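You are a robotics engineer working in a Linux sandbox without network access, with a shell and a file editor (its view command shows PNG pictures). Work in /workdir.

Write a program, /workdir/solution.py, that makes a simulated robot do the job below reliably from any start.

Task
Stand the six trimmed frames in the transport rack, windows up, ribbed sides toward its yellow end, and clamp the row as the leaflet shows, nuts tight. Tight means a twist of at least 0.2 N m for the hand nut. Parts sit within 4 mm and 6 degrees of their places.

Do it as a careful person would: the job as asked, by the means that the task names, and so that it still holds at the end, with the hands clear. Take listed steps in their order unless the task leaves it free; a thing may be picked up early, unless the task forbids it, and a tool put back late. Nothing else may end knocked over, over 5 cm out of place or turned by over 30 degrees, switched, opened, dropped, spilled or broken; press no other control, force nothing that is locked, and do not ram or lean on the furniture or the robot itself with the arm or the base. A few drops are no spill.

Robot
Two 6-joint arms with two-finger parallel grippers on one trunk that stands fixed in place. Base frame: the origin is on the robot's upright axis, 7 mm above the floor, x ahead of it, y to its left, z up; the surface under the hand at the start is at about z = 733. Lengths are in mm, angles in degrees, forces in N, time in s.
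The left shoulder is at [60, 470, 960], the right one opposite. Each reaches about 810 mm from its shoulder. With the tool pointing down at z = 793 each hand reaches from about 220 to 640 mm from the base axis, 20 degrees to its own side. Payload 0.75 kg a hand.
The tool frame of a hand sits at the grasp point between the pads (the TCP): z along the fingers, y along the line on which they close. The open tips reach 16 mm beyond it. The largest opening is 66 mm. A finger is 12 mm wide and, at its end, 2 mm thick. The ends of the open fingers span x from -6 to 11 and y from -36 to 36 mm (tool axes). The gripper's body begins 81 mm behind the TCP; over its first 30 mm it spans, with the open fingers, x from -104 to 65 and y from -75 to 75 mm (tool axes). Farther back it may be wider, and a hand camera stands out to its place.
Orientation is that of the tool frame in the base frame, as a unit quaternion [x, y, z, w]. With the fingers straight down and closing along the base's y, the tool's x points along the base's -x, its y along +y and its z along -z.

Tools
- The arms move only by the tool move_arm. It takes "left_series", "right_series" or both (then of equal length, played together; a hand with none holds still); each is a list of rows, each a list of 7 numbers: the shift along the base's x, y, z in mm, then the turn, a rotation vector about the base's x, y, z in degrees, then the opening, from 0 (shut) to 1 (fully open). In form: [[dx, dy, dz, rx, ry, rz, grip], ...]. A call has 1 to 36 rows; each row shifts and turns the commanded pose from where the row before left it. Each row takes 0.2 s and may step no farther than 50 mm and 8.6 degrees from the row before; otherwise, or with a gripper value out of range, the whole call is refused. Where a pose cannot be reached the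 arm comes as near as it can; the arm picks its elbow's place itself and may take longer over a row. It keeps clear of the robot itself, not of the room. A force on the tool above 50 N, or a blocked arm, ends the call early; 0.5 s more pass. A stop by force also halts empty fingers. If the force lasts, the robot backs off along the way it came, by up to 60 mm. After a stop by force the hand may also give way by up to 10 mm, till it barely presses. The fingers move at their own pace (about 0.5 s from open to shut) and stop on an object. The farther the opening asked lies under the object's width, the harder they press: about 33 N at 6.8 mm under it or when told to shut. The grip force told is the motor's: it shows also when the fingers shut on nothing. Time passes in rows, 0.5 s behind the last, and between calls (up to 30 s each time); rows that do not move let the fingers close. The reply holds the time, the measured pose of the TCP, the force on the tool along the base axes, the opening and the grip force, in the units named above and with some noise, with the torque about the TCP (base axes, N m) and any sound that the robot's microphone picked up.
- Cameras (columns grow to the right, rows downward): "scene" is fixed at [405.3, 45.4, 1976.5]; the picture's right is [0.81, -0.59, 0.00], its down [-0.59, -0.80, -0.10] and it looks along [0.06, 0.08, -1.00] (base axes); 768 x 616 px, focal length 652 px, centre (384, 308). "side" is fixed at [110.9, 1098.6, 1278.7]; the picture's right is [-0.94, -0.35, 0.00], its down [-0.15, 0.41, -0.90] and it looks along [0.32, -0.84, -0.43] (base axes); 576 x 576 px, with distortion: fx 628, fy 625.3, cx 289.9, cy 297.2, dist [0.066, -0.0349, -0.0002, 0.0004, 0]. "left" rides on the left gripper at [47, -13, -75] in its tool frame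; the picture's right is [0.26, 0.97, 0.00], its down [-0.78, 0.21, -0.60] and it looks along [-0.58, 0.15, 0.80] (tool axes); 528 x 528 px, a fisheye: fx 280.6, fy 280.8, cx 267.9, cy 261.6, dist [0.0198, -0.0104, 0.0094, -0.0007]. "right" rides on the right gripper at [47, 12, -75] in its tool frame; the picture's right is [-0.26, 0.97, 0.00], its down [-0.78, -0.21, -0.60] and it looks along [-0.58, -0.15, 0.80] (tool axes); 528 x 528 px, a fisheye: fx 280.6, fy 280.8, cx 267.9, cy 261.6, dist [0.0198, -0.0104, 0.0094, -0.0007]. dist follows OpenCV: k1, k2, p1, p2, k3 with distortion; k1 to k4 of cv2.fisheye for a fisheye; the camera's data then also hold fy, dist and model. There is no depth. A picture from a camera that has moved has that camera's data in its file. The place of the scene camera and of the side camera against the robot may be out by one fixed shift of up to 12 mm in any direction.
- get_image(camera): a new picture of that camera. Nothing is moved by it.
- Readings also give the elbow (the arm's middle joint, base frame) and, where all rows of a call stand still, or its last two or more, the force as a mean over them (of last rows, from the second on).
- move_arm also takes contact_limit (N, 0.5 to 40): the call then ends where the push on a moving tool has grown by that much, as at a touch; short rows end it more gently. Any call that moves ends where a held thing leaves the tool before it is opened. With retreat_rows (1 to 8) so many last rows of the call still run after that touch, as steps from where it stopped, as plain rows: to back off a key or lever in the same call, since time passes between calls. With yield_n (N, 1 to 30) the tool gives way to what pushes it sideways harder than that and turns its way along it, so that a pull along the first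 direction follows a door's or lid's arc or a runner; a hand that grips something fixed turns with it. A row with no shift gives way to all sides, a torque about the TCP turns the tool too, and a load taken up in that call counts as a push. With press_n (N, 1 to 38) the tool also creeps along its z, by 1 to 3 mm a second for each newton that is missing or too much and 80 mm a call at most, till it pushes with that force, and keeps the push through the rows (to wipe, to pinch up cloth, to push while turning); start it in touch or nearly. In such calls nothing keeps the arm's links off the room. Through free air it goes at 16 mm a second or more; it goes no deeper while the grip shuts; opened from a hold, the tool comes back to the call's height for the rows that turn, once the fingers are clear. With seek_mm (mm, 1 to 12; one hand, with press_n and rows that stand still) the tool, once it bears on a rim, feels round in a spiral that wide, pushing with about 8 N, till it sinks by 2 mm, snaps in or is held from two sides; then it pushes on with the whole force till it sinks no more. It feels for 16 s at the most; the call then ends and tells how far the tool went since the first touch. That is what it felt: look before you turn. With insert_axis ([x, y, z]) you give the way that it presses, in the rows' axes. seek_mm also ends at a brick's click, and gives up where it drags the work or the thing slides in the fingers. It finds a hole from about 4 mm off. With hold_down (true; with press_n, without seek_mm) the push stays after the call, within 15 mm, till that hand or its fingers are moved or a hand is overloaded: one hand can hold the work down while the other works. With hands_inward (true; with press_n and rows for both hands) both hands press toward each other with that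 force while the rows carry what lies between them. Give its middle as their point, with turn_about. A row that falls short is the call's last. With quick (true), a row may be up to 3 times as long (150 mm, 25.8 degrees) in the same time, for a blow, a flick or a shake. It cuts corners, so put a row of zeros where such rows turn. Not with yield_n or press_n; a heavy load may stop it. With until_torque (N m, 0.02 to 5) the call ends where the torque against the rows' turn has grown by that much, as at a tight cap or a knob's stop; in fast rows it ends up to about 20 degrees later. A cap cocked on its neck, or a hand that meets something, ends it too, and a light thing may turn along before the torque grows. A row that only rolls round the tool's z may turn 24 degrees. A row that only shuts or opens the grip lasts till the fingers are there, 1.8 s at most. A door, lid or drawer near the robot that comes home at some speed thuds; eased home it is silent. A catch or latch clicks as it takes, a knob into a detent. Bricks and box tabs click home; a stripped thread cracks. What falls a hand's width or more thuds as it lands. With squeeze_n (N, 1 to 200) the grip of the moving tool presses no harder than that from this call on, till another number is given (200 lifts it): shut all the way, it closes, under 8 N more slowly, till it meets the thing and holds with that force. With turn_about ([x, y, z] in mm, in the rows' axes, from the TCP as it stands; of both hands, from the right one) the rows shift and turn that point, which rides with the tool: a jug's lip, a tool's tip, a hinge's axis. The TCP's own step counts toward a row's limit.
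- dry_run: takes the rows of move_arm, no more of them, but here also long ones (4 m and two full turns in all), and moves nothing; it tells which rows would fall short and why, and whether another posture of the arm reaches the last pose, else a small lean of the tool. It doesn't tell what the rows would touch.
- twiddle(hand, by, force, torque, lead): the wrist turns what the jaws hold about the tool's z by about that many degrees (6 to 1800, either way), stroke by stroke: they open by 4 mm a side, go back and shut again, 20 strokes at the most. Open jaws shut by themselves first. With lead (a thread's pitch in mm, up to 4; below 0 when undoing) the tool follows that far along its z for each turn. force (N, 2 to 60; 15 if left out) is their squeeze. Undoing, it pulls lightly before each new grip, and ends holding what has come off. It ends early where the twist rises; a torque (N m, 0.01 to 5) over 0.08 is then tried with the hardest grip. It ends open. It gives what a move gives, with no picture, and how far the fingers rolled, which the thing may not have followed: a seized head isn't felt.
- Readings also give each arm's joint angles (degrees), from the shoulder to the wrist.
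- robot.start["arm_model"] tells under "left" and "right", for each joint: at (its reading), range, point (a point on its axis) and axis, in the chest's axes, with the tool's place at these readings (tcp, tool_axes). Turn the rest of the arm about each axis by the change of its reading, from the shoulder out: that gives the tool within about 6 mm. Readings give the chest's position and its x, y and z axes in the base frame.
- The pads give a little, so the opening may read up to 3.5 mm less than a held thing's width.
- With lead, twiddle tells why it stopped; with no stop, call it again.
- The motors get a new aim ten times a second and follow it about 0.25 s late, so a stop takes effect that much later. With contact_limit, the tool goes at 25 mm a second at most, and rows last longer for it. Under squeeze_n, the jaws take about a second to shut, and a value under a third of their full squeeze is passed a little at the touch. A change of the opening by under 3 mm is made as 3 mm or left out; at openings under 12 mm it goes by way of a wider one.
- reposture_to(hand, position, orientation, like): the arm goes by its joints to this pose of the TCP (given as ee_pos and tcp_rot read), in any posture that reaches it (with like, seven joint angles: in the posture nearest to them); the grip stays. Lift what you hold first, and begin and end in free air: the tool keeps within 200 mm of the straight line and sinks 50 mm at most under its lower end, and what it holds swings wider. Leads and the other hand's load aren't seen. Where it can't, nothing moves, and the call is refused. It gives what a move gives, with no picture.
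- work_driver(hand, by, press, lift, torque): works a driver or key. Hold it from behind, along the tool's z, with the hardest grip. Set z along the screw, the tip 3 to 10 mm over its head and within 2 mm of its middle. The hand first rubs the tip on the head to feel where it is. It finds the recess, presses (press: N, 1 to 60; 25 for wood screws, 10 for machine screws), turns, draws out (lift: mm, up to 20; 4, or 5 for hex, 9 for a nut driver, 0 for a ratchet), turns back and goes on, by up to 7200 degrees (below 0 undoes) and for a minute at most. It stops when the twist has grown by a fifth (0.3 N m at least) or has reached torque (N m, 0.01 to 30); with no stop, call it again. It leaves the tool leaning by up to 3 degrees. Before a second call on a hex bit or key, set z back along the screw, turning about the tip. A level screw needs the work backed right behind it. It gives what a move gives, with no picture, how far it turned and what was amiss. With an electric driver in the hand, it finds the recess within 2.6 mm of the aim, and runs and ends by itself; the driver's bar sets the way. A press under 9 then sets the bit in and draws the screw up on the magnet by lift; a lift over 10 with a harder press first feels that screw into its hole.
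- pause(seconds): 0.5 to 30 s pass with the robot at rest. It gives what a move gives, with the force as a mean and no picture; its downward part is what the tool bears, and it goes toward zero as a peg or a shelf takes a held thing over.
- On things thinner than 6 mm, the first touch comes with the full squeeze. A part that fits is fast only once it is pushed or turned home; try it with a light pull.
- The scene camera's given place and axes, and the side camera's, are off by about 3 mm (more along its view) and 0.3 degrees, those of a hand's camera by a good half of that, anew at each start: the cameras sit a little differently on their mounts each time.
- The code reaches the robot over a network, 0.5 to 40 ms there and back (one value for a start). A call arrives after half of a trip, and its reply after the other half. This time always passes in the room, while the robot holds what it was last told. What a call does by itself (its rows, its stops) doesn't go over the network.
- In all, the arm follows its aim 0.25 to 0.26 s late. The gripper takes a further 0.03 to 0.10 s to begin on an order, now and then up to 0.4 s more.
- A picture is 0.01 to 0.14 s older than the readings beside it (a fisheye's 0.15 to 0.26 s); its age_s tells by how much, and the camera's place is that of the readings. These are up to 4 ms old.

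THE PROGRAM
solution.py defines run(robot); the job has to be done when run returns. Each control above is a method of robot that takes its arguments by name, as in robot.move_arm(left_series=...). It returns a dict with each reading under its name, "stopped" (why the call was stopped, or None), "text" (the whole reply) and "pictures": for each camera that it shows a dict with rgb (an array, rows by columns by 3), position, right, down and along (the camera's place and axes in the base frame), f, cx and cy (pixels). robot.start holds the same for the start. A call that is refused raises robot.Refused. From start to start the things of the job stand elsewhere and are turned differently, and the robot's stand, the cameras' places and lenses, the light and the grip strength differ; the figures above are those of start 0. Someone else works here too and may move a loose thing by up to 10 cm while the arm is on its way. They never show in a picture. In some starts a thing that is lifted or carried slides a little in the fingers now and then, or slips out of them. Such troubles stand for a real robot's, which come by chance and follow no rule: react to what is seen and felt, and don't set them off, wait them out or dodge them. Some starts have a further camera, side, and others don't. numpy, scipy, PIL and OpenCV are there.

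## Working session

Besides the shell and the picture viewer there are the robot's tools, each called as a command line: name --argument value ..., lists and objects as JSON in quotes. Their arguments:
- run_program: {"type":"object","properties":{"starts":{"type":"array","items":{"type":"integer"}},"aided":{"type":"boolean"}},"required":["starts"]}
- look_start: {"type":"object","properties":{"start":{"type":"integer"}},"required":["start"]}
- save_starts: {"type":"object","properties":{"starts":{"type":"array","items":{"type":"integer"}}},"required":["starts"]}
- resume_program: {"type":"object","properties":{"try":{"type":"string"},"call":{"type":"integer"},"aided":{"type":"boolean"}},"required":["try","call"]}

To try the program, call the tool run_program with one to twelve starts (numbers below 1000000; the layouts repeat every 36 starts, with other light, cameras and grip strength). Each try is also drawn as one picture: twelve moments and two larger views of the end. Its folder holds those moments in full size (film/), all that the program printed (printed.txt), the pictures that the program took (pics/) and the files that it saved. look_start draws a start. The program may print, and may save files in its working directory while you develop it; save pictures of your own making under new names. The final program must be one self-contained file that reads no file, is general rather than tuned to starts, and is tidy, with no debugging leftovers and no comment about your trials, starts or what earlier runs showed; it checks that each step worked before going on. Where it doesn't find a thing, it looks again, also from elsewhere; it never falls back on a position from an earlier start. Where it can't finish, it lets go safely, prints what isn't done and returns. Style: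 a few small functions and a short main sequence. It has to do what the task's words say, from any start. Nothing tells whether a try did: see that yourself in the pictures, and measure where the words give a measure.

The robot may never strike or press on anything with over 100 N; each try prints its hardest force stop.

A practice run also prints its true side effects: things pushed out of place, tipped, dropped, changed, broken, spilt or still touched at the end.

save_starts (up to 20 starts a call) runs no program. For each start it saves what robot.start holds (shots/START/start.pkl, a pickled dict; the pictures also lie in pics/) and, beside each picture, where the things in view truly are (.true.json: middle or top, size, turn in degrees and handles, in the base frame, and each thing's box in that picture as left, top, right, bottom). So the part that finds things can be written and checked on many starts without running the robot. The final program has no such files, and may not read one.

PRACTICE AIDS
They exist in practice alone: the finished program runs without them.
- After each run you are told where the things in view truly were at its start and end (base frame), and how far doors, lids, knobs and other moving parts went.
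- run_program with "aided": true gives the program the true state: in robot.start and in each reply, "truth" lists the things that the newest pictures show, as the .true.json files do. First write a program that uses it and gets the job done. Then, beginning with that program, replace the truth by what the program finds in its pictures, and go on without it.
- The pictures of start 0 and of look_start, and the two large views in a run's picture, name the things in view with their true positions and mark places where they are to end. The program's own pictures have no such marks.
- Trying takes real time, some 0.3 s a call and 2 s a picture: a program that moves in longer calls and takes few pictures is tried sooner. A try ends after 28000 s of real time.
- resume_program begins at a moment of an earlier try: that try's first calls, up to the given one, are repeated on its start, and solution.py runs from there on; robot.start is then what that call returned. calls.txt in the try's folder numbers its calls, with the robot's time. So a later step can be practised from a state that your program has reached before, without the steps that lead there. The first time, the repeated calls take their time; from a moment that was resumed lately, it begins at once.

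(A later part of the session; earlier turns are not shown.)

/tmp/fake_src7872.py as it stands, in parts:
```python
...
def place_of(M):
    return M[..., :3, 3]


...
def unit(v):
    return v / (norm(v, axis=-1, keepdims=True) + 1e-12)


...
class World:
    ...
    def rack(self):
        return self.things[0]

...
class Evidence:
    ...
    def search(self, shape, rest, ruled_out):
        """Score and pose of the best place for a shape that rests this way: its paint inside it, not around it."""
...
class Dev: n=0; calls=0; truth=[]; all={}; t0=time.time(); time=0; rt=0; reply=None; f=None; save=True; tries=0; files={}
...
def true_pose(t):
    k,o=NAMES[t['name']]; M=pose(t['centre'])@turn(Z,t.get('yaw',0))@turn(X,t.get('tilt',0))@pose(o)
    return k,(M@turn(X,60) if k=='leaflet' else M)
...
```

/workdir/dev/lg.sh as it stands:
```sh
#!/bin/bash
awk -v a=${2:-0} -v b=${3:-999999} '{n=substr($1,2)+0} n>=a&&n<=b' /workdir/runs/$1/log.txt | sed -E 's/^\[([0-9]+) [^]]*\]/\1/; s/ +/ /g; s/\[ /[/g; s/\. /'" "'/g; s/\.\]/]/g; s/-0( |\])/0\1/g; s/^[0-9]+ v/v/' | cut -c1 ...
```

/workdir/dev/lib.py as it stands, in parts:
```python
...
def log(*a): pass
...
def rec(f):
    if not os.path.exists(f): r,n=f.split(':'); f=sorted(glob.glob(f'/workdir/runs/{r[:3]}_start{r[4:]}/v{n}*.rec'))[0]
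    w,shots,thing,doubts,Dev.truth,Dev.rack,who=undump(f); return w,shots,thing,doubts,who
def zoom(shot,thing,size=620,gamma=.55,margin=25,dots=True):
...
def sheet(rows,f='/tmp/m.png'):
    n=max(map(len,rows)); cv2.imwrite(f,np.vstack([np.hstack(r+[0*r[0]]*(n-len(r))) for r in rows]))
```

```bash
cd /workdir; grep -h REPLY runs/027_start*/log.txt | cut -c1-200 | sed -E 's/^\[[^]]*\] //' | sort | uniq -c | sort -rn | head; dev/lg.sh 027_start0 769 880; dev/lg.sh 027_start14 874 1045;  dev/lg.sh 027_start15 826 1025
```

```text
      1 REPLY {'stopped': 'stopped in row 9 (left hand): the held thing left the tool; the commanded pose is now the measured one'}
      1 REPLY {'stopped': 'stopped in row 7 (right hand): the held thing left the tool; the commanded pose is now the measured one'}
      1 REPLY {'stopped': 'stopped in row 6 (left hand): the held thing left the tool; the commanded pose is now the measured one'}
      1 REPLY {'stopped': 'stopped in row 5 (right hand): the force on the tool passed its limit at 50 N (the readings are from after the stop); the commanded pose is now the measured on
      1 REPLY {'stopped': 'stopped in row 4 (right hand): the force on the tool passed its limit at 50 N (the readings are from after the stop); the commanded pose is now the measured on
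      1 REPLY {'stopped': 'stopped in row 4 (left hand): the force on the tool passed its limit at 50 N (the readings are from after the stop); the commanded pose is now the measured one
      1 REPLY {'stopped': 'stopped in row 4 (left hand): the force on the tool passed its limit at 50 N (the readings are from after the stop); the commanded pose is now the measured on
      1 REPLY {'stopped': 'stopped in row 21 (right hand): the held thing left the tool; the commanded pose is now the measured one'}
v0769_7 sits lr rack 0.83 moved 0.4 0.0 err [7.2 2.1 -2.1 0 0 -0.5]
v0769_8 sits lr bar 0.80 moved 0.1 0.0 err [-0.3 0 1.4 0 0 0.1]
769 sits True [-0.3 0 172.4] true [0 0 171] 0 0.0
769 FILLED bar cpu 330 mem 326
769 CHECKPOINT ('nut', -168.0)
v0776_9 examine ll nut 0.79 moved 0.4 0.0 err [-2.2 -0.1 0 0 0 0 ]
776 TAKE nut [287 348 739] left at[0 0 2] z[0 0 -1] y[0.4 0.9 0 ] c1.1 [28 17 141 0 22 6]
v0781_0 approach l nut 0.87 moved 0.5 0.0 err [-2.4 0.5 0 0 0 0 ]
v0790_1 take l nut 0.99 moved 1.8 3.1 err [-1.4 2.2 -1.2 2 0.8 0 ]
790 taken open 28.7 off [1.3 -0.4 -1 ] [0.7 3 0.1]
790 INSERT left [26 32 66 3 81 83]
v0802_2 insert rrl nut 0.84 moved 1.5 0.6 err [-1.5 1.1 -0.9 -1.9 -1.6 0 ]
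v0802_3 insert rrl rack 0.82 moved 0.1 0.0 err [7.4 2.5 -2.1 0 0 -0.5]
805 rub
807 poke 2.2 [0.9 0.2]
809 thread False rise 7.6
v0818_4 insert rrl nut 0.94 moved 0.4 0.9 err [-2.2 1.4 -1.4 -0.7 0.5 0 ]
v0818_5 insert rrl rack 0.81 moved 0.2 0.1 err [7.2 2.1 -2.1 0 0 -0.6]
824 rub
826 poke 2.2 [0.6 0.2]
828 thread False rise 6.9
v0841_6 insert rrl nut 0.83 moved 0.7 0.7 err [-1.2 1.5 -0.9 -2 -0.4 0 ]
v0841_7 insert rrl rack 0.86 moved 0.1 0.1 err [7.3 2 -2.1 0 0 -0.5]
849 rub
851 poke 2.5 [-0.1 0.8]
853 thread False rise 8.6
v0865_8 insert rrl nut 0.93 moved 0.3 0.4 err [-1.8 1.6 -0.9 -1.3 -0.8 0 ]
v0865_9 insert rrl rack 0.86 moved 0.1 0.0 err [7.3 1.8 -2.1 0 0 -0.5]
868 poke -0.3 [-0.5 0.7]
870 thread True rise 3.6
v0879_0 sits lr rack 0.82 moved 1.1 0.4 err [6.7 1.8 -2.1 0 0 -1.1]
v0879_1 sits lr nut 0.74 moved 0.1 0.2 err [-0.4 0.2 0.1 0.2 -0.3 0 ]
879 sits True [-168.4 0.3 195.1] true [-168 0.1 195 ] 0 -2.0
879 FILLED nut cpu 364 mem 326
879 CHECKPOINT ('nut', 168.0)
v0874_8 sits lr rack 0.87 moved 0.2 0.1 err [1.1 5.8 -0.9 0 0 0.5]
v0874_9 sits lr bar 0.92 moved 0.2 0.2 err [-0.8 -0.5 -0.5 0.2 0.1 0 ]
874 sits True [0.3 0.5 171.5] true [1 1 172] 0 0.0
874 FILLED bar cpu 350 mem 326
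874 CHECKPOINT ('nut', -168.0)
v0881_0 examine ll nut 0.83 moved 0.2 0.0 err [-3.7 1 0 0 0 0 ]
881 TAKE nut [376 306 744] left at[0 0 2] z[0.1 0 -1 ] y[0.6 0.8 0 ] c1.3 [27 24 123 1 27 -8]
v0887_1 approach l nut 0.83 moved 0.1 0.0 err [-4 1 0 0 0 0]
v0896_2 take l nut 0.76 moved 2.3 2.8 err [-2.8 2.1 -0.9 2.7 -1 0 ]
896 taken open 28.8 off [-0.7 -0.1 -1.6] [0.9 2.5 0.2]
896 INSERT left [32 43 47 0 88 18]
v0910_3 insert rrl nut 0.85 moved 1.9 1.0 err [-1 2.7 -2.5 -1.1 2.5 0 ]
v0910_4 insert rrl rack 0.85 moved 0.3 0.0 err [1.3 5.8 -0.9 0 0 0.4]
913 poke 0.5 [-0.1 -0.2]
915 thread False rise 9.1
v0928_5 insert rrl nut 0.82 moved 0.6 0.4 err [-1 3 -3 -2.2 3 0 ]
v0928_6 insert rrl rack 0.78 moved 0.1 0.0 err [1.2 5.7 -0.9 0 0 0.3]
932 poke -0.2 [-0.6 0.3]
934 thread False rise 10.8
v0947_7 insert rrl nut 0.80 moved 0.1 0.4 err [-0.4 3.7 -3.2 -2.1 3.1 0 ]
v0947_8 insert rrl rack 0.84 moved 0.2 0.0 err [0.7 5.4 -0.9 0 0 0.3]
954 poke 0.1 [0.3 0.8]
956 thread False rise 10.2
v0968_9 insert rrl nut 0.69++ moved 0.1 0.2 err [-0.1 3.5 -3.4 -3.4 3.9 0 ]
v0968_0 insert rrl rack 0.79 moved 0.2 0.1 err [0.6 5.7 -0.9 0 0 0.4]
971 poke -0.1 [0 0.3]
973 thread False rise 8.4
v0984_1 insert rrl nut 0.90 moved 0.1 0.0 err [-0.4 3.4 -4.1 -3.6 4 0 ]
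v0984_2 insert rrl rack 0.82 moved 0.1 0.1 err [0.6 5.6 -0.9 0 0 0.3]
993 poke -0.4 [-0.2 -0.2]
995 thread False rise 12.1
v1008_3 insert rrl nut 0.68++ moved 0.1 0.1 err [-0.4 4.1 -3.8 -3.3 3.8 0 ]
v1008_4 insert rrl rack 0.84 moved 0.1 0.1 err [0.8 5.8 -0.9 0 0 0.4]
1011 poke -0.3 [0.6 0 ]
1013 thread False rise 8.1
v1026_5 insert rrl nut 0.65++ moved 0.3 0.1 err [-0.6 3.6 -3.9 -3.3 3.8 0 ]
v1026_6 insert rrl rack 0.80 moved 0.1 0.0 err [0.8 5.8 -0.9 0 0 0.4]
1034 poke -0.5 [1 0.9]
1036 thread True rise 5.5
v1045_7 sits lr rack 0.70++ moved 1.3 0.6 err [0.5 5.5 -0.9 0 0 0 ]
v1045_8 sits lr nut 0.69+ moved 0.9 1.4 err [-1.6 0.2 0.8 0.9 1.3 0 ]
1045 sits True [-169.7 0 195.8] true [-168.1 -0.1 195 ] 0 267.0
1045 FILLED nut cpu 417 mem 326
1045 CHECKPOINT ('nut', 168.0)
v0826_4 sits rl rack 0.83 moved 0.4 0.0 err [4.4 5.3 -1.4 0 0 -0.7]
v0826_5 sits rl bar 0.85 moved 0.1 0.3 err [-1.5 -0.4 -0.2 0.6 -0.2 0.1]
826 sits True [-0.3 0.4 171.8] true [1.2 0.8 172 ] 0 0.0
826 FILLED bar cpu 308 mem 326
826 CHECKPOINT ('nut', -168.0)
v0833_6 examine ll nut 0.81 moved 0.5 0.1 err [1.1 -2.3 0 0 0 0 ]
833 TAKE nut [338 161 738] left at[0 0 2] z[0.2 -0.2 -1 ] y[0.7 0.7 0 ] c1.7 [48 29 118 -2 18 4]
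v0839_7 approach l nut 0.74 moved 0.3 0.0 err [1.2 -2 0 0 0 0 ]
v0848_8 take l nut 0.64 moved 0.8 1.1 err [1.1 -1.8 0 0 -0.8 0 ]
848 taken open 28.7 off [1 -0.4 0 ] [-0.2 1.2 0.4]
848 INSERT left [34 44 46 -4 76 14]
v0860_9 insert rrl nut 0.66+ moved 1.2 1.1 err [-0.3 -0.3 -1.2 0.2 -0.4 0 ]
v0860_0 insert rrl rack 0.84 moved 0.0 0.0 err [4.6 5.2 -1.4 0 0 -0.7]
866 poke -0.4 [0.4 1.4]
868 thread False rise 13.4
v0881_1 insert rrl nut 0.63++ moved 0.7 1.4 err [-1.3 0.9 0 -0.3 -0.1 0 ]
v0881_2 insert rrl rack 0.79 moved 0.8 0.2 err [5.1 5.3 -2.5 0 0 -0.4]
890 poke -1.9 [-2.5 0.3]
892 thread False rise 8.1
v0902_3 insert rrl nut 0.81 moved 2.3 1.0 err [0.6 -7.5 3 2.7 1.6 0 ]
v0902_4 insert rrl rack 0.39++ moved 3.5 0.5 err [1.8 6.3 -7.7 -2 0 -1.9]
902 TROUBLE a rack is not where it should be @ assemble fill insert confirm
902 WITHDRAW right None
904 WITHDRAW left nut
v0917_5 withdraw rrl nut 0.68+ moved 1.8 0.9 err [5.3 -15.5 6.9 5.7 3.4 0.2]
919 REPLY {'stopped': 'stopped in row 4 (left hand): the force on the tool passed its limit at 50 N (the readings are from after the stop); the commanded pose is now the measured one', 'stop
921 TROUBLE stopped in row 4 (left hand): the force on the tool passed its limit at 50 N (the readings are from after the stop); the commanded pose is now the measured one @ set_down go trav
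923 CHECKPOINT survey
v0976_6 look_around srr rack 0.66+++ moved 13.9 4.5 err [5 5.2 -1.5 0 0 -0.3]
976 FOUND ra6/0 fr11/10 fr8/6 fr5/5 fr3/3 fr1/0 fr0/0 pa4/0 pa0/0 tu0/0 tu0/0 ba0/0 le26/0 bo1/0 nu0/0 nu0/0
976 CHECKPOINT ('nut', -168.0)
v0983_7 examine lr nut 0.64++ moved 4.9 1.4 err [-0.9 0.5 -0.4 1.4 -0.6 0 ]
983 TAKE nut [536 150 924] left at[0 0 2] z[0.4 -0.3 -0.9] y[0.6 0.8 0 ] c0.8 [34 25 84 0 39 -1]
v0989_8 approach l nut 0.66 moved 1.0 0.7 err [-0.1 0.8 -0.7 1.6 -1.3 0 ]
v0996_9 take l nut 0.76 moved 1.0 0.2 err [-2.5 -10.4 6.8 1.7 3.2 0 ]
996 taken open 28.7 off [0.5 0.5 1.2] [0.1 0.2 -0.1]
996 INSERT left [38 27 81 -15 45 30]
v1007_0 insert rrl nut 0.71 moved 1.3 0.9 err [-9.4 -0.2 -0.4 0 2.3 0 ]
v1007_1 insert rrl rack 0.60++ moved 8.2 0.2 err [4.7 6.2 -1.4 0 0 0 ]
1013 poke -0.8 [-0.4 0.6]
1015 thread True rise 0.6
v1025_2 sits lr rack 0.56++ moved 2.0 0.8 err [4.7 6.5 -1.4 0 0 -0.2]
v1025_3 sits lr nut 0.76 moved 0.1 0.5 err [-0.9 -0.9 -0.3 0.2 -0.7 0 ]
1025 sits True [-168.5 -0.5 194.7] true [-167.6 0.4 195 ] 0 246.0
1025 FILLED nut cpu 427 mem 327
1025 CHECKPOINT ('nut', 168.0)
```

```bash
cd /workdir; cat dev/track.py; cat > dev/nuttrack.py <<'E'
exec(open('/workdir/dev/lib.py').read())
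import re
for run in sys.argv[1:]:
  print('==',run); last=None
  for l in open(f'/workdir/runs/{run}/log.txt'):
    m=re.search(r'(v\d+_\d) (insert|sits|withdraw) \w+ nut',l)
    if m:
        w,shots,t,d,who=rec(f'/workdir/runs/{run}/{m[1]}.rec'); R=true_pose(Dev.rack)[1]
        c=min(((norm(place_of(M-t.pose)),i,M,x) for i,x in enumerate(Dev.truth) for k,M in [true_pose(x)] if k=='nut'))
        L=inv(w.rack.pose)@t.pose
        print('\n',m[1],m[2][0],'true',place_of(inv(R)@c[2]).round(1),'tilt',c[3].get('tilt',0),'yaw',c[3].get('yaw'),'racktilt',Dev.rack.get('tilt',0),'bel',place_of(L).round(1),np.degrees(L[:2,2]).round(1),end=' ')
        last=1
    elif last and re.search(r'\] +(poke|thread|rub)',l): print(' '.join(l.split()[3:]),end=' ')
    elif 'CHECKPOINT' in l: last=None
  print()
E
python3 dev/nuttrack.py $(ls runs | grep ^027) | sed -E 's/ +/ /g; s/racktilt 0 //'
```

```text
exec(open('/workdir/dev/lib.py').read())
class Un(Un):
    def persistent_load(s,n): return None if 'imread' in n else eval(n)
r,kind,a,b=sys.argv[1:5]; seen=[]
for f in sorted(glob.glob(f'/workdir/runs/{r}/v*.rec')):
    n=int(f[-10:-6])
    if n>int(b): break
    w,shots,t,d,who=rec(f)
    for x in Dev.truth:
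        k=np.array([*x['centre'],x.get('yaw',0),x.get('tilt',0)])
        if NAMES[x['name']][0]==kind and all(abs(k-s)[:3].max()>2 for s in seen):
            seen.append(k)
            if n>=int(a): print(n,who[0],t.kind,k.astype(int),end='; ')
print()
== 027_start0

 v0802_2 i true [-167.1 0.2 211. ] tilt 3 yaw -50.0 bel [-168.8 1. 208.7] [-0.2 -0.2] rub poke 2.2 [0.9 0.2] thread False rise 7.6 
 v0818_4 i true [-165. -1.8 207. ] tilt 1 yaw -49.0 bel [-167. -0.2 205.8] [0.2 0.1] rub poke 2.2 [0.6 0.2] thread False rise 6.9 
 v0841_6 i true [-166. -2.8 207. ] tilt 2 yaw -49.0 bel [-167.6 -1.6 205.7] [0.2 0.5] rub poke 2.5 [-0.1 0.8] thread False rise 8.6 
 v0865_8 i true [-165. -1.8 208. ] tilt 2 yaw -49.0 bel [-166.8 -0.4 206.8] [0.2 0. ] poke -0.3 [-0.5 0.7] thread True rise 3.6 
 v0879_1 s true [-168. 0.1 195. ] tilt 0 yaw -93.0 bel [-168.4 0.2 195. ] [-0.1 -0. ] 
 v0919_5 i true [155.8 12.7 202. ] tilt 1 yaw -112.0 bel [157.4 13. 203. ] [0.2 0.2] poke 0.2 [0.8 0.8] thread True rise 0.4 
 v0937_8 s true [168.1 0.9 195. ] tilt 0 yaw -158.0 bel [168.8 0.5 194.8] [-0.1 0. ] 
== 027_start1

 v0833_2 i true [-163.9 -1.9 207. ] tilt 7 yaw -134.0 bel [-167.2 0.4 209.2] [-0.3 0.1] rub poke 1.7 [1. 0.9] thread False rise 9.7 
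 v0856_4 i true [-165.8 -1.4 210. ] tilt 4 yaw -135.0 bel [-167.9 0.9 208.5] [ 0. -0.1] rub poke -1.9 [-2.2 1.5] thread True rise 4.3 
 v0877_7 s true [-168. 1.2 195. ] tilt 0 yaw -179.0 bel [-169. 1. 195.] [ 0. -0.] 
 v0934_4 i true [166.4 0.4 209. ] tilt 0 yaw -175.0 bel [167.3 0.6 208.6] [ 0.2 -0.1] rub poke 0.3 [0.7 0.1] thread True rise 0.6 
 v0952_7 s true [169. 1.5 195. ] tilt 0 yaw 139.0 bel [168.8 0.6 195.2] [-0.2 -0. ] 
== 027_start11

 v0843_9 i true [-165.4 -2. 207. ] tilt 1 yaw -128.0 bel [-166.8 -1.4 205.5] [-0.1 0.3] rub poke -0.4 [-0.2 0.9] thread True rise 1.1 
 v0860_2 s true [-167.6 0.4 195. ] tilt 0 yaw -171.0 bel [-168.7 -0. 195. ] [-0.1 -0. ] 
 v0914_9 i true [171.3 1.7 212. ] tilt 0 yaw -13.0 bel [170.2 1.4 211.9] [-0.1 -0.4] rub poke 0.8 [-0.1 0.1] thread True rise 0.8 
 v0933_2 s true [168.3 1.3 195. ] tilt 0 yaw -56.0 bel [168. 0. 195.2] [-0.2 -0. ] 
== 027_start14

 v0910_3 i true [-167. -1.1 210. ] tilt 3 yaw -136.0 bel [-169.1 -0. 208. ] [0.1 0.1] poke 0.5 [-0.1 -0.2] thread False rise 9.1 
 v0928_5 i true [-167.1 -3.1 214. ] tilt 4 yaw -136.0 bel [-168. -0.4 211.5] [ 0.1 -0.1] poke -0.2 [-0.6 0.3] thread False rise 10.8 
 v0947_7 i true [-167.1 -4.1 213. ] tilt 4 yaw -136.0 bel [-167.7 -0.5 209.8] [ 0. -0.2] poke 0.1 [0.3 0.8] thread False rise 10.2 
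 v0968_9 i true [-167.1 -4.1 211. ] tilt 5 yaw -136.0 bel [-167.2 -0.7 207.6] [0.2 0.2] poke -0.1 [-0. 0.3] thread False rise 8.4 
 v0984_1 i true [-169.1 -5. 210. ] tilt 5 yaw -136.0 bel [-169.5 -1.5 206. ] [0.3 0.3] poke -0.4 [-0.2 -0.2] thread False rise 12.1 
 v1008_3 i true [-167.1 -4.1 211. ] tilt 5 yaw -136.0 bel [-167.3 -0.3 207.2] [0.1 0.1] poke -0.3 [ 0.6 -0. ] thread False rise 8.1 
 v1026_5 i true [-167.1 -5.1 212. ] tilt 5 yaw -136.0 bel [-167.7 -1.2 208.2] [ 0.1 -0.1] poke -0.5 [1. 0.9] thread True rise 5.5 
 v1045_8 s true [-168.1 -0.1 195. ] tilt 0 yaw 179.0 bel [-169.1 -0.1 195.2] [ 0.1 -0.1] 
 v1100_5 i true [169.2 3.1 207. ] tilt 0 yaw -73.0 bel [168.8 0.1 205.8] [0. 0.1] rub poke 4.7 [-1.4 2.9] 
 v1117_7 i true [165.2 2.2 206. ] tilt 1 yaw -73.0 bel [168. -0. 207.9] [0.1 0. ] rub poke 0.1 [-0.3 -0.6] thread True rise 0.2 
 v1134_0 s true [168. -1.9 195. ] tilt 0 yaw -119.0 bel [168.4 -0.4 194.6] [-0.2 -0. ] 
== 027_start15

 v0860_9 i true [-167.4 1.1 212. ] tilt 1 yaw -148.0 bel [-168.4 0.2 211.5] [-0.3 -0. ] poke -0.4 [0.4 1.4] thread False rise 13.4 
 v0881_1 i true [-166.7 -1.1 196. ] tilt 0 yaw -150.0 bel [-169.3 -1.3 196.5] [0.9 1.3] poke -1.9 [-2.5 0.3] thread False rise 8.1 
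 v0902_3 i true [-164.7 5.2 201.9] tilt 2 yaw -156.0 racktilt 2 bel [-164.9 -2.5 207. ] [-0.2 -0.2] 
 v0917_5 w true [-161.2 9.4 206.6] tilt 4 yaw -157.0 racktilt 4 bel [-155.9 -7.6 214.8] [-0.5 -1.5] 
 v1007_0 i true [-157.9 3.3 216. ] tilt 2 yaw -143.0 bel [-166.3 1.3 216.3] [-0.3 -0.9] poke -0.8 [-0.4 0.6] thread True rise 0.6 
 v1025_3 s true [-167.6 0.4 195. ] tilt 0 yaw 171.0 bel [-168.8 -0.5 194.6] [-0.2 -0.1] 
 v1080_0 i true [169.9 4.2 207. ] tilt 1 yaw 35.0 bel [169.5 1.4 207.8] [-0.1 -0.2] rub poke -0.5 [-0.8 1. ] thread True rise 2.9 
 v1099_3 s true [168.3 1.3 195. ] tilt 0 yaw -12.0 bel [168. -0.4 194.8] [-0.1 -0.1] 
== 027_start2

 v0980_7 i true [-168.1 2.1 210. ] tilt 1 yaw -48.0 bel [-169. -0.1 210. ] [ 0.4 -0. ] rub poke 3.8 [2. 2.1] thread False rise 10.3 
 v0997_9 i true [-166.1 3.1 209. ] tilt 1 yaw -48.0 bel [-166.7 -0.7 210. ] [0.1 0.2] rub poke 3.9 [0.6 0.4] thread False rise 18.1 
 v1020_1 i true [-167.1 3.1 210. ] tilt 1 yaw -51.0 bel [-167.4 0.3 211.1] [-0.6 -0.2] poke 0.5 [-1. -1.2] thread False rise 7.8 
 v1038_3 i true [-168.1 -0.9 195. ] tilt 0 yaw -53.0 bel [-170.7 -0.1 196. ] [0.7 1.3] rub poke 1.8 [-3.8 3.2] thread False rise 7.9 
 v1060_5 i true [-165.1 0.2 199. ] tilt 1 yaw -59.0 racktilt 1 bel [-174.1 1.7 205.5] [0.5 0.2] rub poke 8.4 [ 4.5 -0.7] 
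 v1083_7 i true [-163.2 4.2 201.9] tilt 2 yaw -63.0 racktilt 2 bel [-158.5 -3.7 211.8] [-0.6 0.1] 
 v1096_9 w true [-158.1 10.5 209.5] tilt 5 yaw -63.0 racktilt 5 bel [-150. -10.2 230.6] [-0.3 1.2] 
 v1189_4 i true [-155.1 2.3 218. ] tilt 2 yaw -39.0 bel [-167.4 1.1 218.5] [-1.2 -0.8] rub poke 3.3 [-1.1 1.7] thread False rise 8.4 
 v1210_6 i true [-167.1 3.1 209. ] tilt 1 yaw -39.0 bel [-167.8 -0.4 209.3] [0.1 0. ] rub poke 2.4 [0.5 1. ] thread True rise 0.2 
 v1229_9 s true [-168. -1.9 195. ] tilt 0 yaw -69.0 bel [-168.4 -0.8 195.3] [ 0.1 -0. ] 
 v1287_6 i true [168.9 6.9 207. ] tilt 0 yaw -158.0 bel [168.6 3.1 208.3] [-0.2 -0.1] rub poke 3.6 [-2.8 2.1] thread False rise 6.3 
 v1311_8 i true [167. 2.9 208. ] tilt 4 yaw -155.0 bel [166.9 -0.2 209. ] [ 0.2 -0.2] rub poke 3.3 [-0.5 -0.1] thread True rise 0.5 
 v1330_1 s true [168. -0.1 195. ] tilt 0 yaw 164.0 bel [167.6 -0.8 195.3] [-0.2 -0. ] 
== 027_start5

 v1198_0 i true [-168. 1. 209.] tilt 2 yaw 2.0 bel [-168.5 1.2 209. ] [-0. -0.] poke -0.0 [ 1.2 -0.5] thread False rise 15.4 
 v1216_2 i true [-168. -3. 211.] tilt 3 yaw 2.0 bel [-167.3 -0.9 208.5] [-0.3 0.1] poke -0.9 [1. 0.9] thread True rise 0.1 
 v1234_5 s true [-168. 0. 195.] tilt 0 yaw -43.0 bel [-168.5 -0.6 195. ] [ 0.1 -0. ] 
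 v1291_2 i true [169. 3. 205.] tilt 0 yaw 150.0 bel [169.1 0.2 209.8] [-0. -0.2] rub poke 5.3 [-1.2 3.4] 
 v1305_4 i true [167. 4. 205.] tilt 2 yaw 151.0 bel [167.3 0. 207.1] [0.1 0.1] rub poke 4.7 [-2.8 2.1] 
 v1324_6 i true [167. 3. 207.] tilt 2 yaw 151.0 bel [167.8 -0.1 209. ] [ 0.2 -0.1] rub poke 5.3 [-1.3 4.2] 
 v1343_8 i true [168. 5. 205.] tilt 3 yaw 151.0 bel [169.1 0.7 207.4] [ 0.2 -0. ] rub poke 4.9 [-1. 1.4] 
 v1363_0 i true [166. 3. 205.] tilt 2 yaw 150.0 bel [166.8 -0.5 206.6] [0. 0.3] rub poke 4.6 [-2. 3.1] 
 v1379_2 i true [168. 5. 205.] tilt 2 yaw 151.0 bel [168.6 1.5 207.1] [0. 0.1] rub poke 4.3 [-1.3 2.9] 
 v1398_4 i true [167. 2. 203.] tilt 2 yaw 150.0 bel [167.6 -1. 204.6] [-0.2 0.2] rub poke 4.4 [-1.3 1.6] 
 v1417_6 i true [167. 3. 206.] tilt 2 yaw 151.0 bel [167.8 0.8 207.3] [-0.3 -0.2] rub poke 4.7 [-0.7 3.7] 
 v1432_8 i true [169. 3. 206.] tilt 1 yaw 150.0 bel [169.4 0.3 207.6] [-0.1 -0.2] rub poke 4.5 [-1.5 2.1] 
 v1449_0 i true [167. 2. 205.] tilt 1 yaw 151.0 bel [167.7 -0.7 207.1] [-0. 0.3] rub poke 2.2 [-1.1 0.5] thread False rise 7.5 
 v1469_2 i true [170. -1. 208.] tilt 11 yaw 150.0 bel [167.8 -0.5 208.3] [0.1 0.3] rub poke 2.1 [-1.6 1.3] thread False rise 7.7 
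 v1491_4 i true [172. -1. 205.] tilt 11 yaw 150.0 bel [169.6 0.1 208.5] [0.3 0.3] rub poke 0.9 [0.5 1. ] thread True rise 1.8 
 v1510_7 s true [168. -2. 195.] tilt 0 yaw 105.0 bel [168.3 -0.7 194.8] [0.1 0. ] 
== 027_start6

== 027_start7

 v0953_1 i true [-168.3 1.7 208. ] tilt 1 yaw -168.0 bel [-170. 0.9 208.3] [ 0.1 -0.2] poke -0.3 [-0.6 0.3] thread False rise 6.1 
 v0971_3 i true [-168.7 0.5 195. ] tilt 0 yaw -169.0 bel [-169.6 -2.9 195.5] [0.3 1.7] rub poke 1.0 [-2.1 1.1] thread True rise 4.2 
 v0993_6 s true [-168.6 -0.5 195. ] tilt 0 yaw 143.0 bel [-168.4 -0.5 194.9] [ 0.1 -0.1] 
 v1044_3 i true [169.6 0.6 210. ] tilt 1 yaw 118.0 bel [169.4 0.4 208.9] [ 0.5 -0.4] rub poke -0.1 [-0. -0.2] thread True rise 0.2 
 v1064_6 s true [167.9 1.3 195. ] tilt 0 yaw 73.0 bel [168.2 -0.2 194.5] [0. 0.1] 
== 027_start9
```

```bash
cd /workdir; sed -n 864,871p runs/027_start15/calls.txt | cut -c1-900; cat dev/rv.py dev/rv2.py
```

```text
864 1818.4 s move_arm
865 1819.5 s move_arm
866 1821.8 s move_arm
867 1824.0 s move_arm
868 1825.7 s move_arm
869 1833.0 s move_arm
870 1834.8 s move_arm
871 1839.2 s move_arm
exec(open('/workdir/dev/lib.py').read())
rows=[]
for f in sys.argv[1:]:
    w,shots,t,doubts,who=rec(f); e0=terr(t); fit=_spot(shots,t,doubts); print(f,who,t.kind,'%.2f'%fit,e0,terr(t))
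    rows.append([zoom(s,t,int(os.environ.get('S',620))) for s in shots])
if os.environ.get('C'): a=sum(rows,[]); c=int(os.environ['C']); rows=[a[i:i+c] for i in range(0,len(a),c)]
sheet(rows)
exec(open('/workdir/dev/lib.py').read())
rows=[]
for f in sys.argv[1:]:
    w,shots,t,doubts,who=rec(f); e0=terr(t); a=[zoom(s,t,int(os.environ.get('S',620)),margin=0) for s in shots]; fit=_spot(shots,t,doubts); print(f,who,t.kind,'%.2f'%fit,e0,terr(t))
    rows.append(a+[zoom(s,t,int(os.environ.get('S',620)),margin=0) for s in shots])
sheet(rows)
```

```bash
cd /workdir; S=520 python3 dev/rv.py 027_5:1343_8 027_14:0947_7 027_2:0997_9
```

```text
027_5:1343_8 ['insert'] nut 0.71 [ 1.1 -4.3  2.4  1.5  2.8 -0. ] [ 0.8 -4.1  2.   0.6  1.9 -0. ]
027_14:0947_7 ['insert'] nut 0.80 [-0.6  3.6 -3.2 -2.5  3.   0. ] [-0.4  3.7 -3.2 -2.2  3.1  0. ]
027_2:0997_9 ['insert'] nut 0.85 [-0.6 -3.8  1.  -0.9 -0.5  0. ] [-0.6 -3.7  1.2 -1.2 -0.5  0. ]
```

View /tmp/m.png

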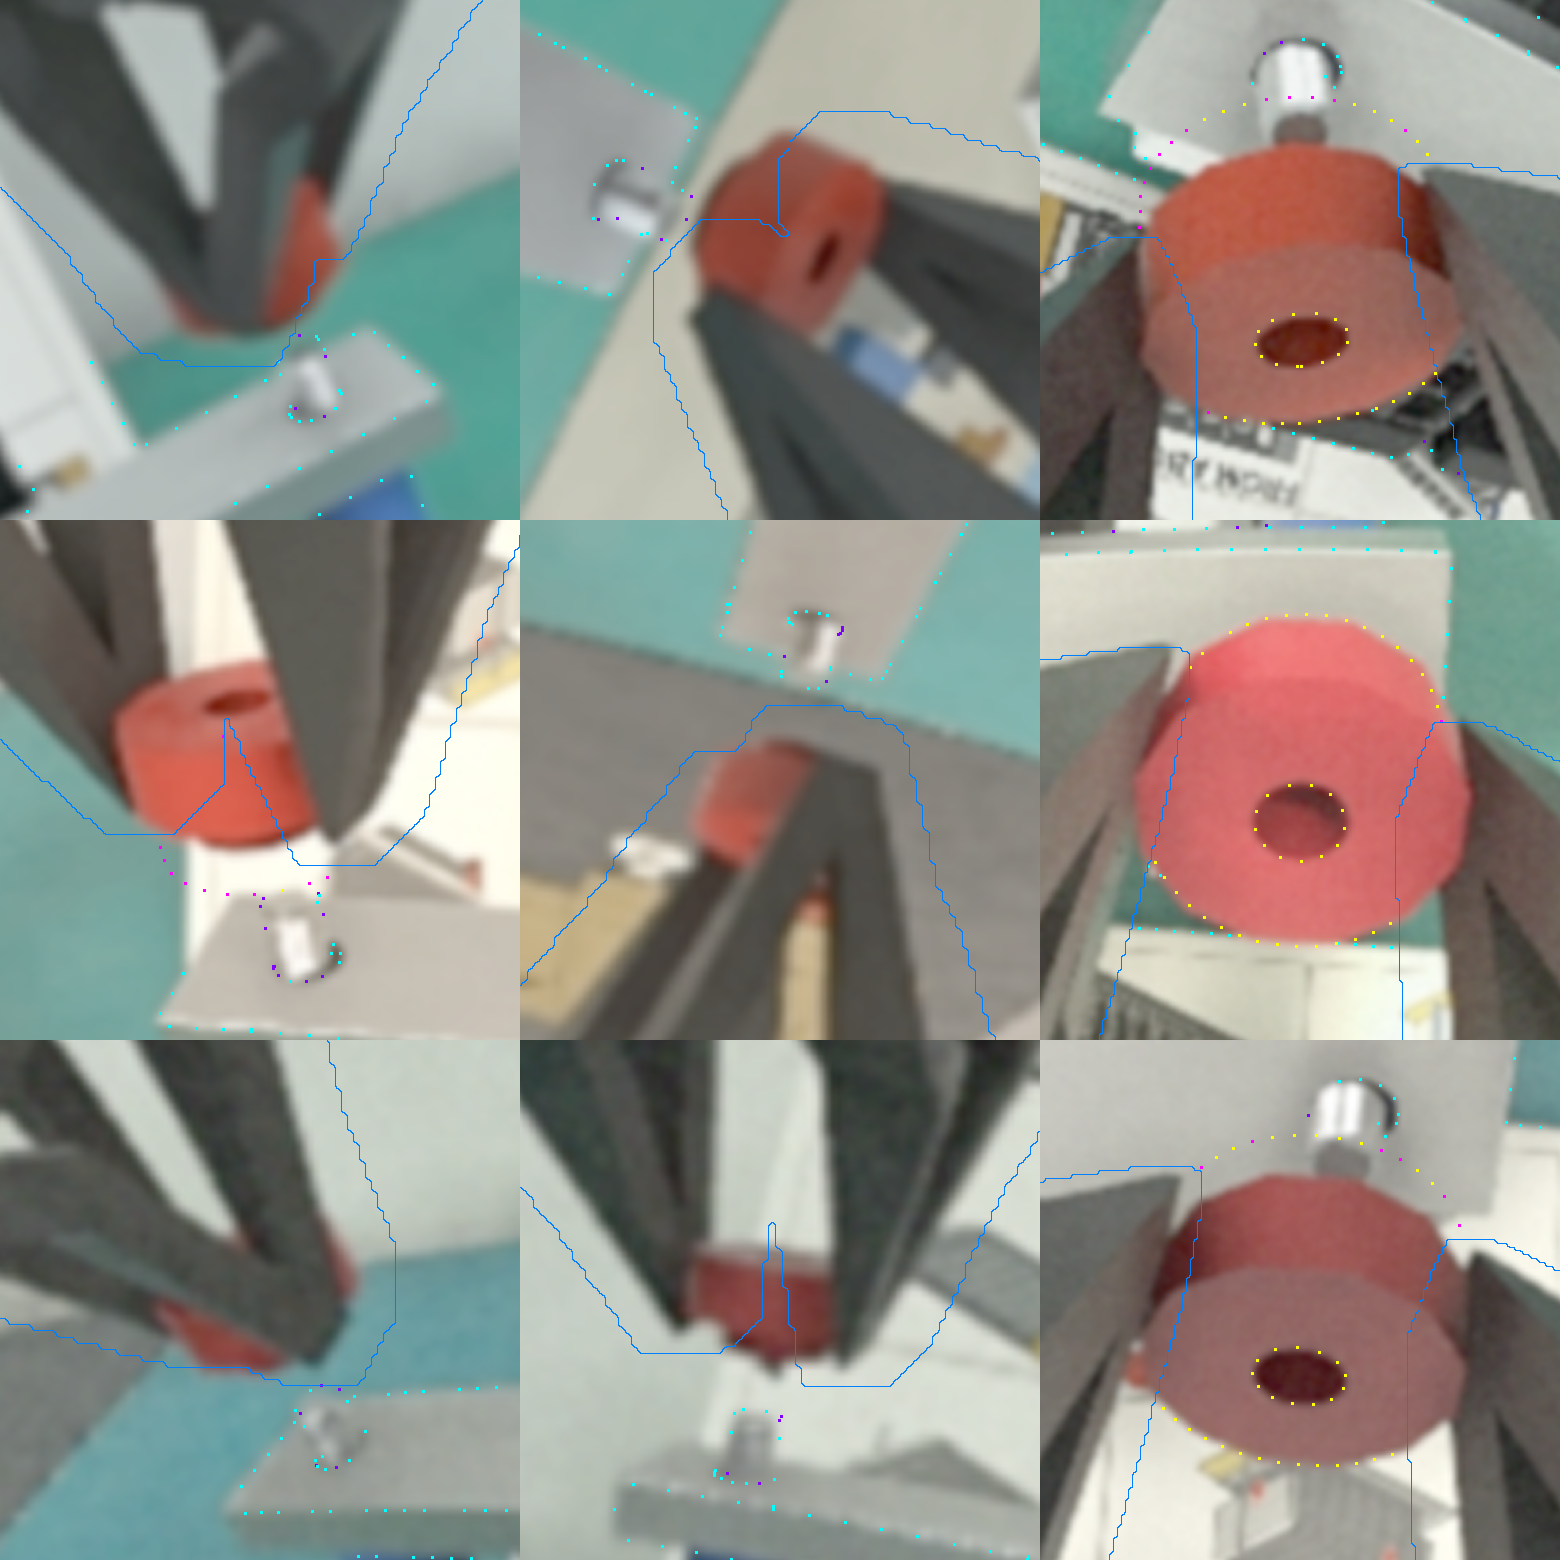

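```bash
cd /workdir; cat > /tmp/t1.py <<'E'
exec(open('/workdir/dev/lib.py').read())
import re
c=[]
for f in glob.glob('/workdir/runs/027*/log.txt'):
  for l in open(f):
    m=re.search(r'(v\d+_\d) (sits|examine|set_down|insert) \w+ nut',l)
    if m:
        w,shots,t,d,who=rec(f[:-7]+m[1]+'.rec')
        for s in shots:
            v=place_of(s.pose)-place_of(t.pose)
            if s.arm is not t.carrier: c.append((norm(v)/400+unit(v)[2]*2,m[2],zoom(s,t,390,margin=8,dots=False),norm(v),unit(v)[2]))
c.sort(key=first)
a=[x for x in c if x[1]=='insert'][:8]+[x for x in c if x[1]!='insert'][:8]
print([(x[1],int(x[3]),round(x[4],2)) for x in a])
sheet([[x[2] for x in a[i:i+4]] for i in range(0,16,4)])
E
python3 /tmp/t1.py
```

```text
[('insert', 161, np.float64(0.16)), ('insert', 224, np.float64(0.1)), ('insert', 248, np.float64(0.08)), ('insert', 204, np.float64(0.16)), ('insert', 237, np.float64(0.15)), ('insert', 262, np.float64(0.12)), ('insert', 275, np.float64(0.12)), ('insert', 233, np.float64(0.17)), ('sits', 162, np.float64(0.13)), ('sits', 160, np.float64(0.15)), ('sits', 153, np.float64(0.15)), ('sits', 159, np.float64(0.15)), ('sits', 187, np.float64(0.12)), ('examine', 189, np.float64(0.19)), ('sits', 212, np.float64(0.22)), ('sits', 179, np.float64(0.28))]
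```

View /tmp/m.png

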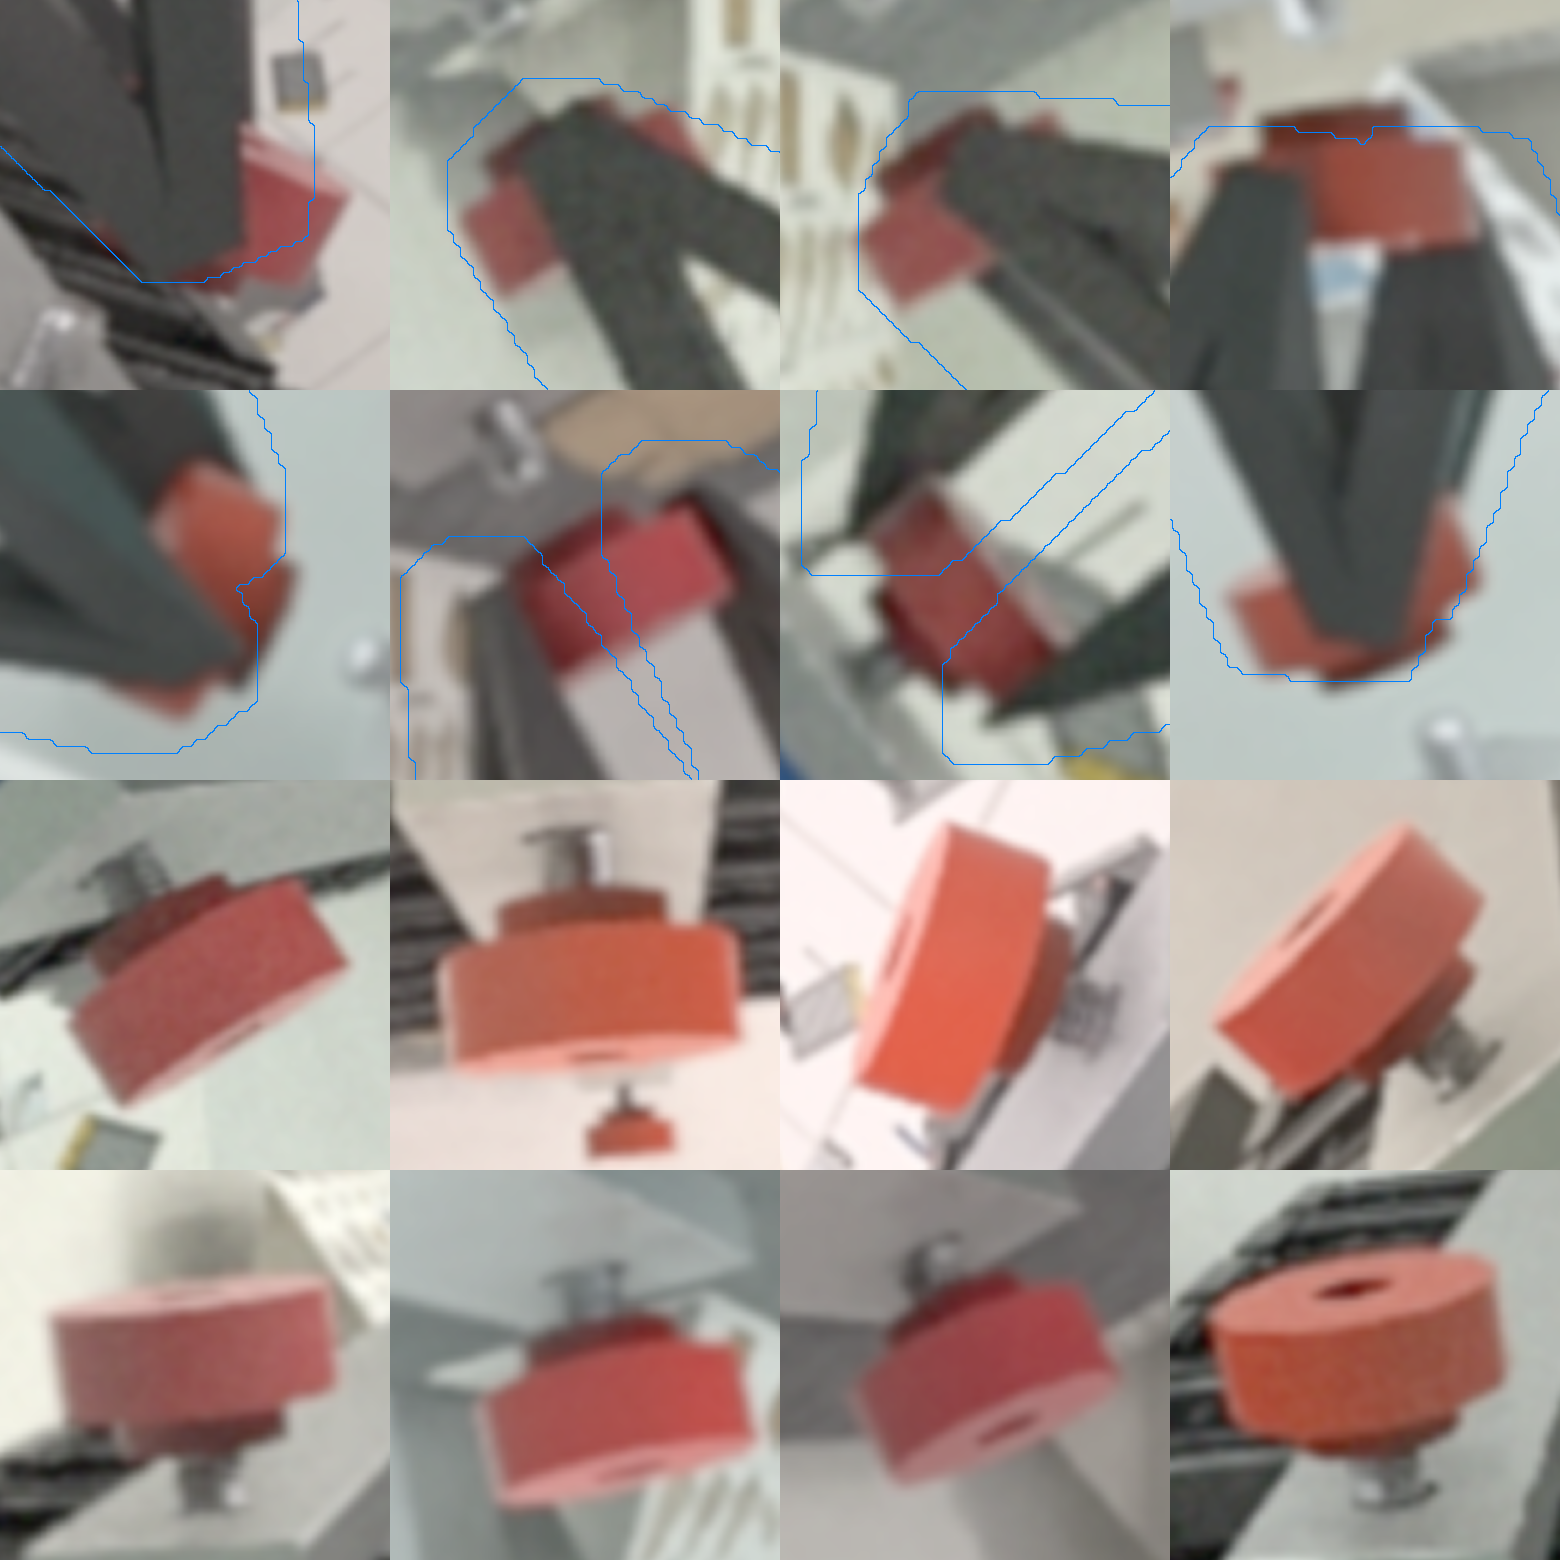

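```bash
cd /workdir; cat dev/chain.sh dev/chain.py dev/res.py dev/res2.py; cat shots/*/pics/*.true.json | python3 -c "
import sys,re,collections
s=sys.stdin.read(); print(collections.Counter(re.findall(r'\"(\w+)\":',s)))"
```

```text
#!/bin/bash
cd /workdir; P=0/2 python3 dev/chain.py & P=1/2 python3 dev/chain.py; wait
python3 - <<'P'
import pickle,numpy as np,os
np.set_printoptions(suppress=True,precision=2,linewidth=200)
o=sorted(sum((pickle.load(open('/tmp/chain%d.pkl'%k,'rb')) for k in(0,1)),[]),key=lambda r:r[0])
for k in range(4):
    e=np.array([es[k] for n,es in o if len(es)>k])
    if len(e): print(k,len(e),'rms x,y,tilt,yaw',np.sqrt(np.nanmean(e[:,:4]**2,0)),'|x|>2:',(abs(e[:,0])>2).sum(),'fit',e[:,4].mean().round(2),e[:,4].min().round(2))
for n,es in o:
    if max(abs(e[0]) for e in es[1:])>float(os.environ.get('T',99)): print(n,*[e.round(1) for e in es])
P
# replay take -> insert looks for held things; error of the lowest point in the rack's axes
exec(open('/workdir/dev/lib.py').read())
import re
kind=os.environ.get('K','frame'); part,parts=map(int,os.environ.get('P','0/1').split('/'))
exec(os.environ.get('X',''))
chains=[]
for f in sorted(glob.glob('/workdir/runs/%s_start*/log.txt'%os.environ.get('R','026'))):
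    cur=None
    for l in open(f):
        m=re.search(r' (v\d+_\d) (\w+) (\w+) (\w+) ([\d.]+)',l)
        if m and m[2]=='take' and m[4]==kind: cur=[f[:-7]+m[1]+'.rec']
        elif m and m[2]=='insert' and cur:
            cur.append(f[:-7]+m[1]+'.rec')
            if len(cur)==2: chains.append(cur)
        elif 'CHECKPOINT' in l: cur=None
def low(t):
    e=terr(t); h={'frame':75,'pad':45,'tube':78}.get(kind,0)
    return np.full(4,np.nan) if e is None else np.array([e[0]-np.radians(e[4])*h,e[1],e[4],e[5]])
out=[]; rows=[]
if len(sys.argv)>1: chains=[c for c in chains if any(a in c[0] for a in sys.argv[1:])]
for c in chains[part::parts]:
    prev=None; es=[]
    for f in c[:1+2*int(os.environ.get('N',2))]:
        w,shots,t,doubts,who=rec(f)
        if prev: w.state,w.cov=prev
        held=[a.held for a in w.arms if a.held][0]
        fit=_spot(shots,t,doubts); prev=w.state,w.cov
        if t is held: hf=fit
        if t.kind=='rack' or who==['take']: es.append(np.r_[low(held),hf])
    out.append((c[0][14:-4],es))
    if len(sys.argv)>1: print(out[-1]); rows.append([zoom(s,held,int(os.environ.get("S",620))) for s in shots]); sheet(rows)
pickle.dump(out,open('/tmp/chain%d.pkl'%part,'wb'))
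# residuals per model edge of the frame, from views where the frame rests
exec(open('/workdir/dev/lib.py').read())
import re
def listing(kind,whos,runs='026'):
    out=[]
    for f in sorted(glob.glob(f'/workdir/runs/{runs}_start*/log.txt')):
        for l in open(f):
            m=re.search(r' (v\d+_\d) (\w+) (\w+) (\w+) ([\d.]+)',l)
            if m and m[2] in whos and m[4]==kind: out.append((f[:-7]+m[1]+'.rec',m[2],float(m[5])))
    return out
if __name__=='__main__':
    rows=[]
    for f,who,fit in listing('frame',('examine','approach')):
        w,shots,t,doubts,who=rec(f)
        if t.carrier is not w or fit<.5: continue
        if _spot(shots,t,doubts)<.5: continue
        for o in outlines_of(shots,[t]):
            miss,found=o.match(5); eye=apply(inv(t.pose),place_of(o.shot.pose)[None])[0]
            J=np.stack([((o.shot.pixels(apply(t.pose,o.points+.1*a))-o.pixels(w.state))*o.normals).sum(1)/(o.normals**2).sum(1)/.1 for a in np.eye(3)],1)
            n=unit(J); out=np.sign(t.shape.distance(o.points+n*.7)-t.shape.distance(o.points-n*.7))
            rows.append(np.c_[o.points,n*out[:,None],miss/norm(J,axis=1)*out,found,norm(o.points-eye,axis=1)])
    np.save('/tmp/res.npy',np.vstack(rows)); print(len(rows))
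exec(open('/workdir/dev/lib.py').read())
R=np.load('/tmp/res.npy'); S=SHAPES[os.environ.get('K','frame')]; seen=set()
print('all',len(R),'good %.3f'%np.mean((R[:,7]>0)&(abs(R[:,6])<1)))
for mid,half in zip(S.mid,S.half):
    for k in range(3):
        a,b=[j for j in range(3) if j!=k]
        for u in(-1,1):
            for v in(-1,1):
                pa,pb=mid[a]+u*half[a],mid[b]+v*half[b]
                m=(abs(R[:,a]-pa)<.01)&(abs(R[:,b]-pb)<.01)&(abs(R[:,k]-mid[k])<half[k])
                if m.sum()<40: continue
                r=R[m]; r=r[r[:,7]>0]; ang=np.degrees(np.arctan2(r[:,3+b]*v,r[:,3+a]*u))
                s=' '.join('%4.1f/%.1f(%4d)'%(np.median(x),np.median(abs(x-np.median(x))),len(x)) if len(x)>8 else ' '*14 for lo,hi in((-50,25),(25,65),(65,140)) for x in [r[(ang>lo)&(ang<=hi),6]])
                print('%s %4.0f..%4.0f %s%s=%6.1f %s%s=%6.1f'%('xyz'[k],mid[k]-half[k],mid[k]+half[k],'-+'[u>0],'xyz'[a],pa,'-+'[v>0],'xyz'[b],pb),s)
Counter({'name': 2808, 'centre': 2808, 'size': 2800, 'yaw': 2800, 'tilt': 2800, 'foot_top_z': 2800, 'box': 2605, 'time_s': 184, 'things': 184, 'handles': 8, 'moves': 8, 'axis': 8, 'pivot': 8, 'now': 8, 'shut_open': 8})
```

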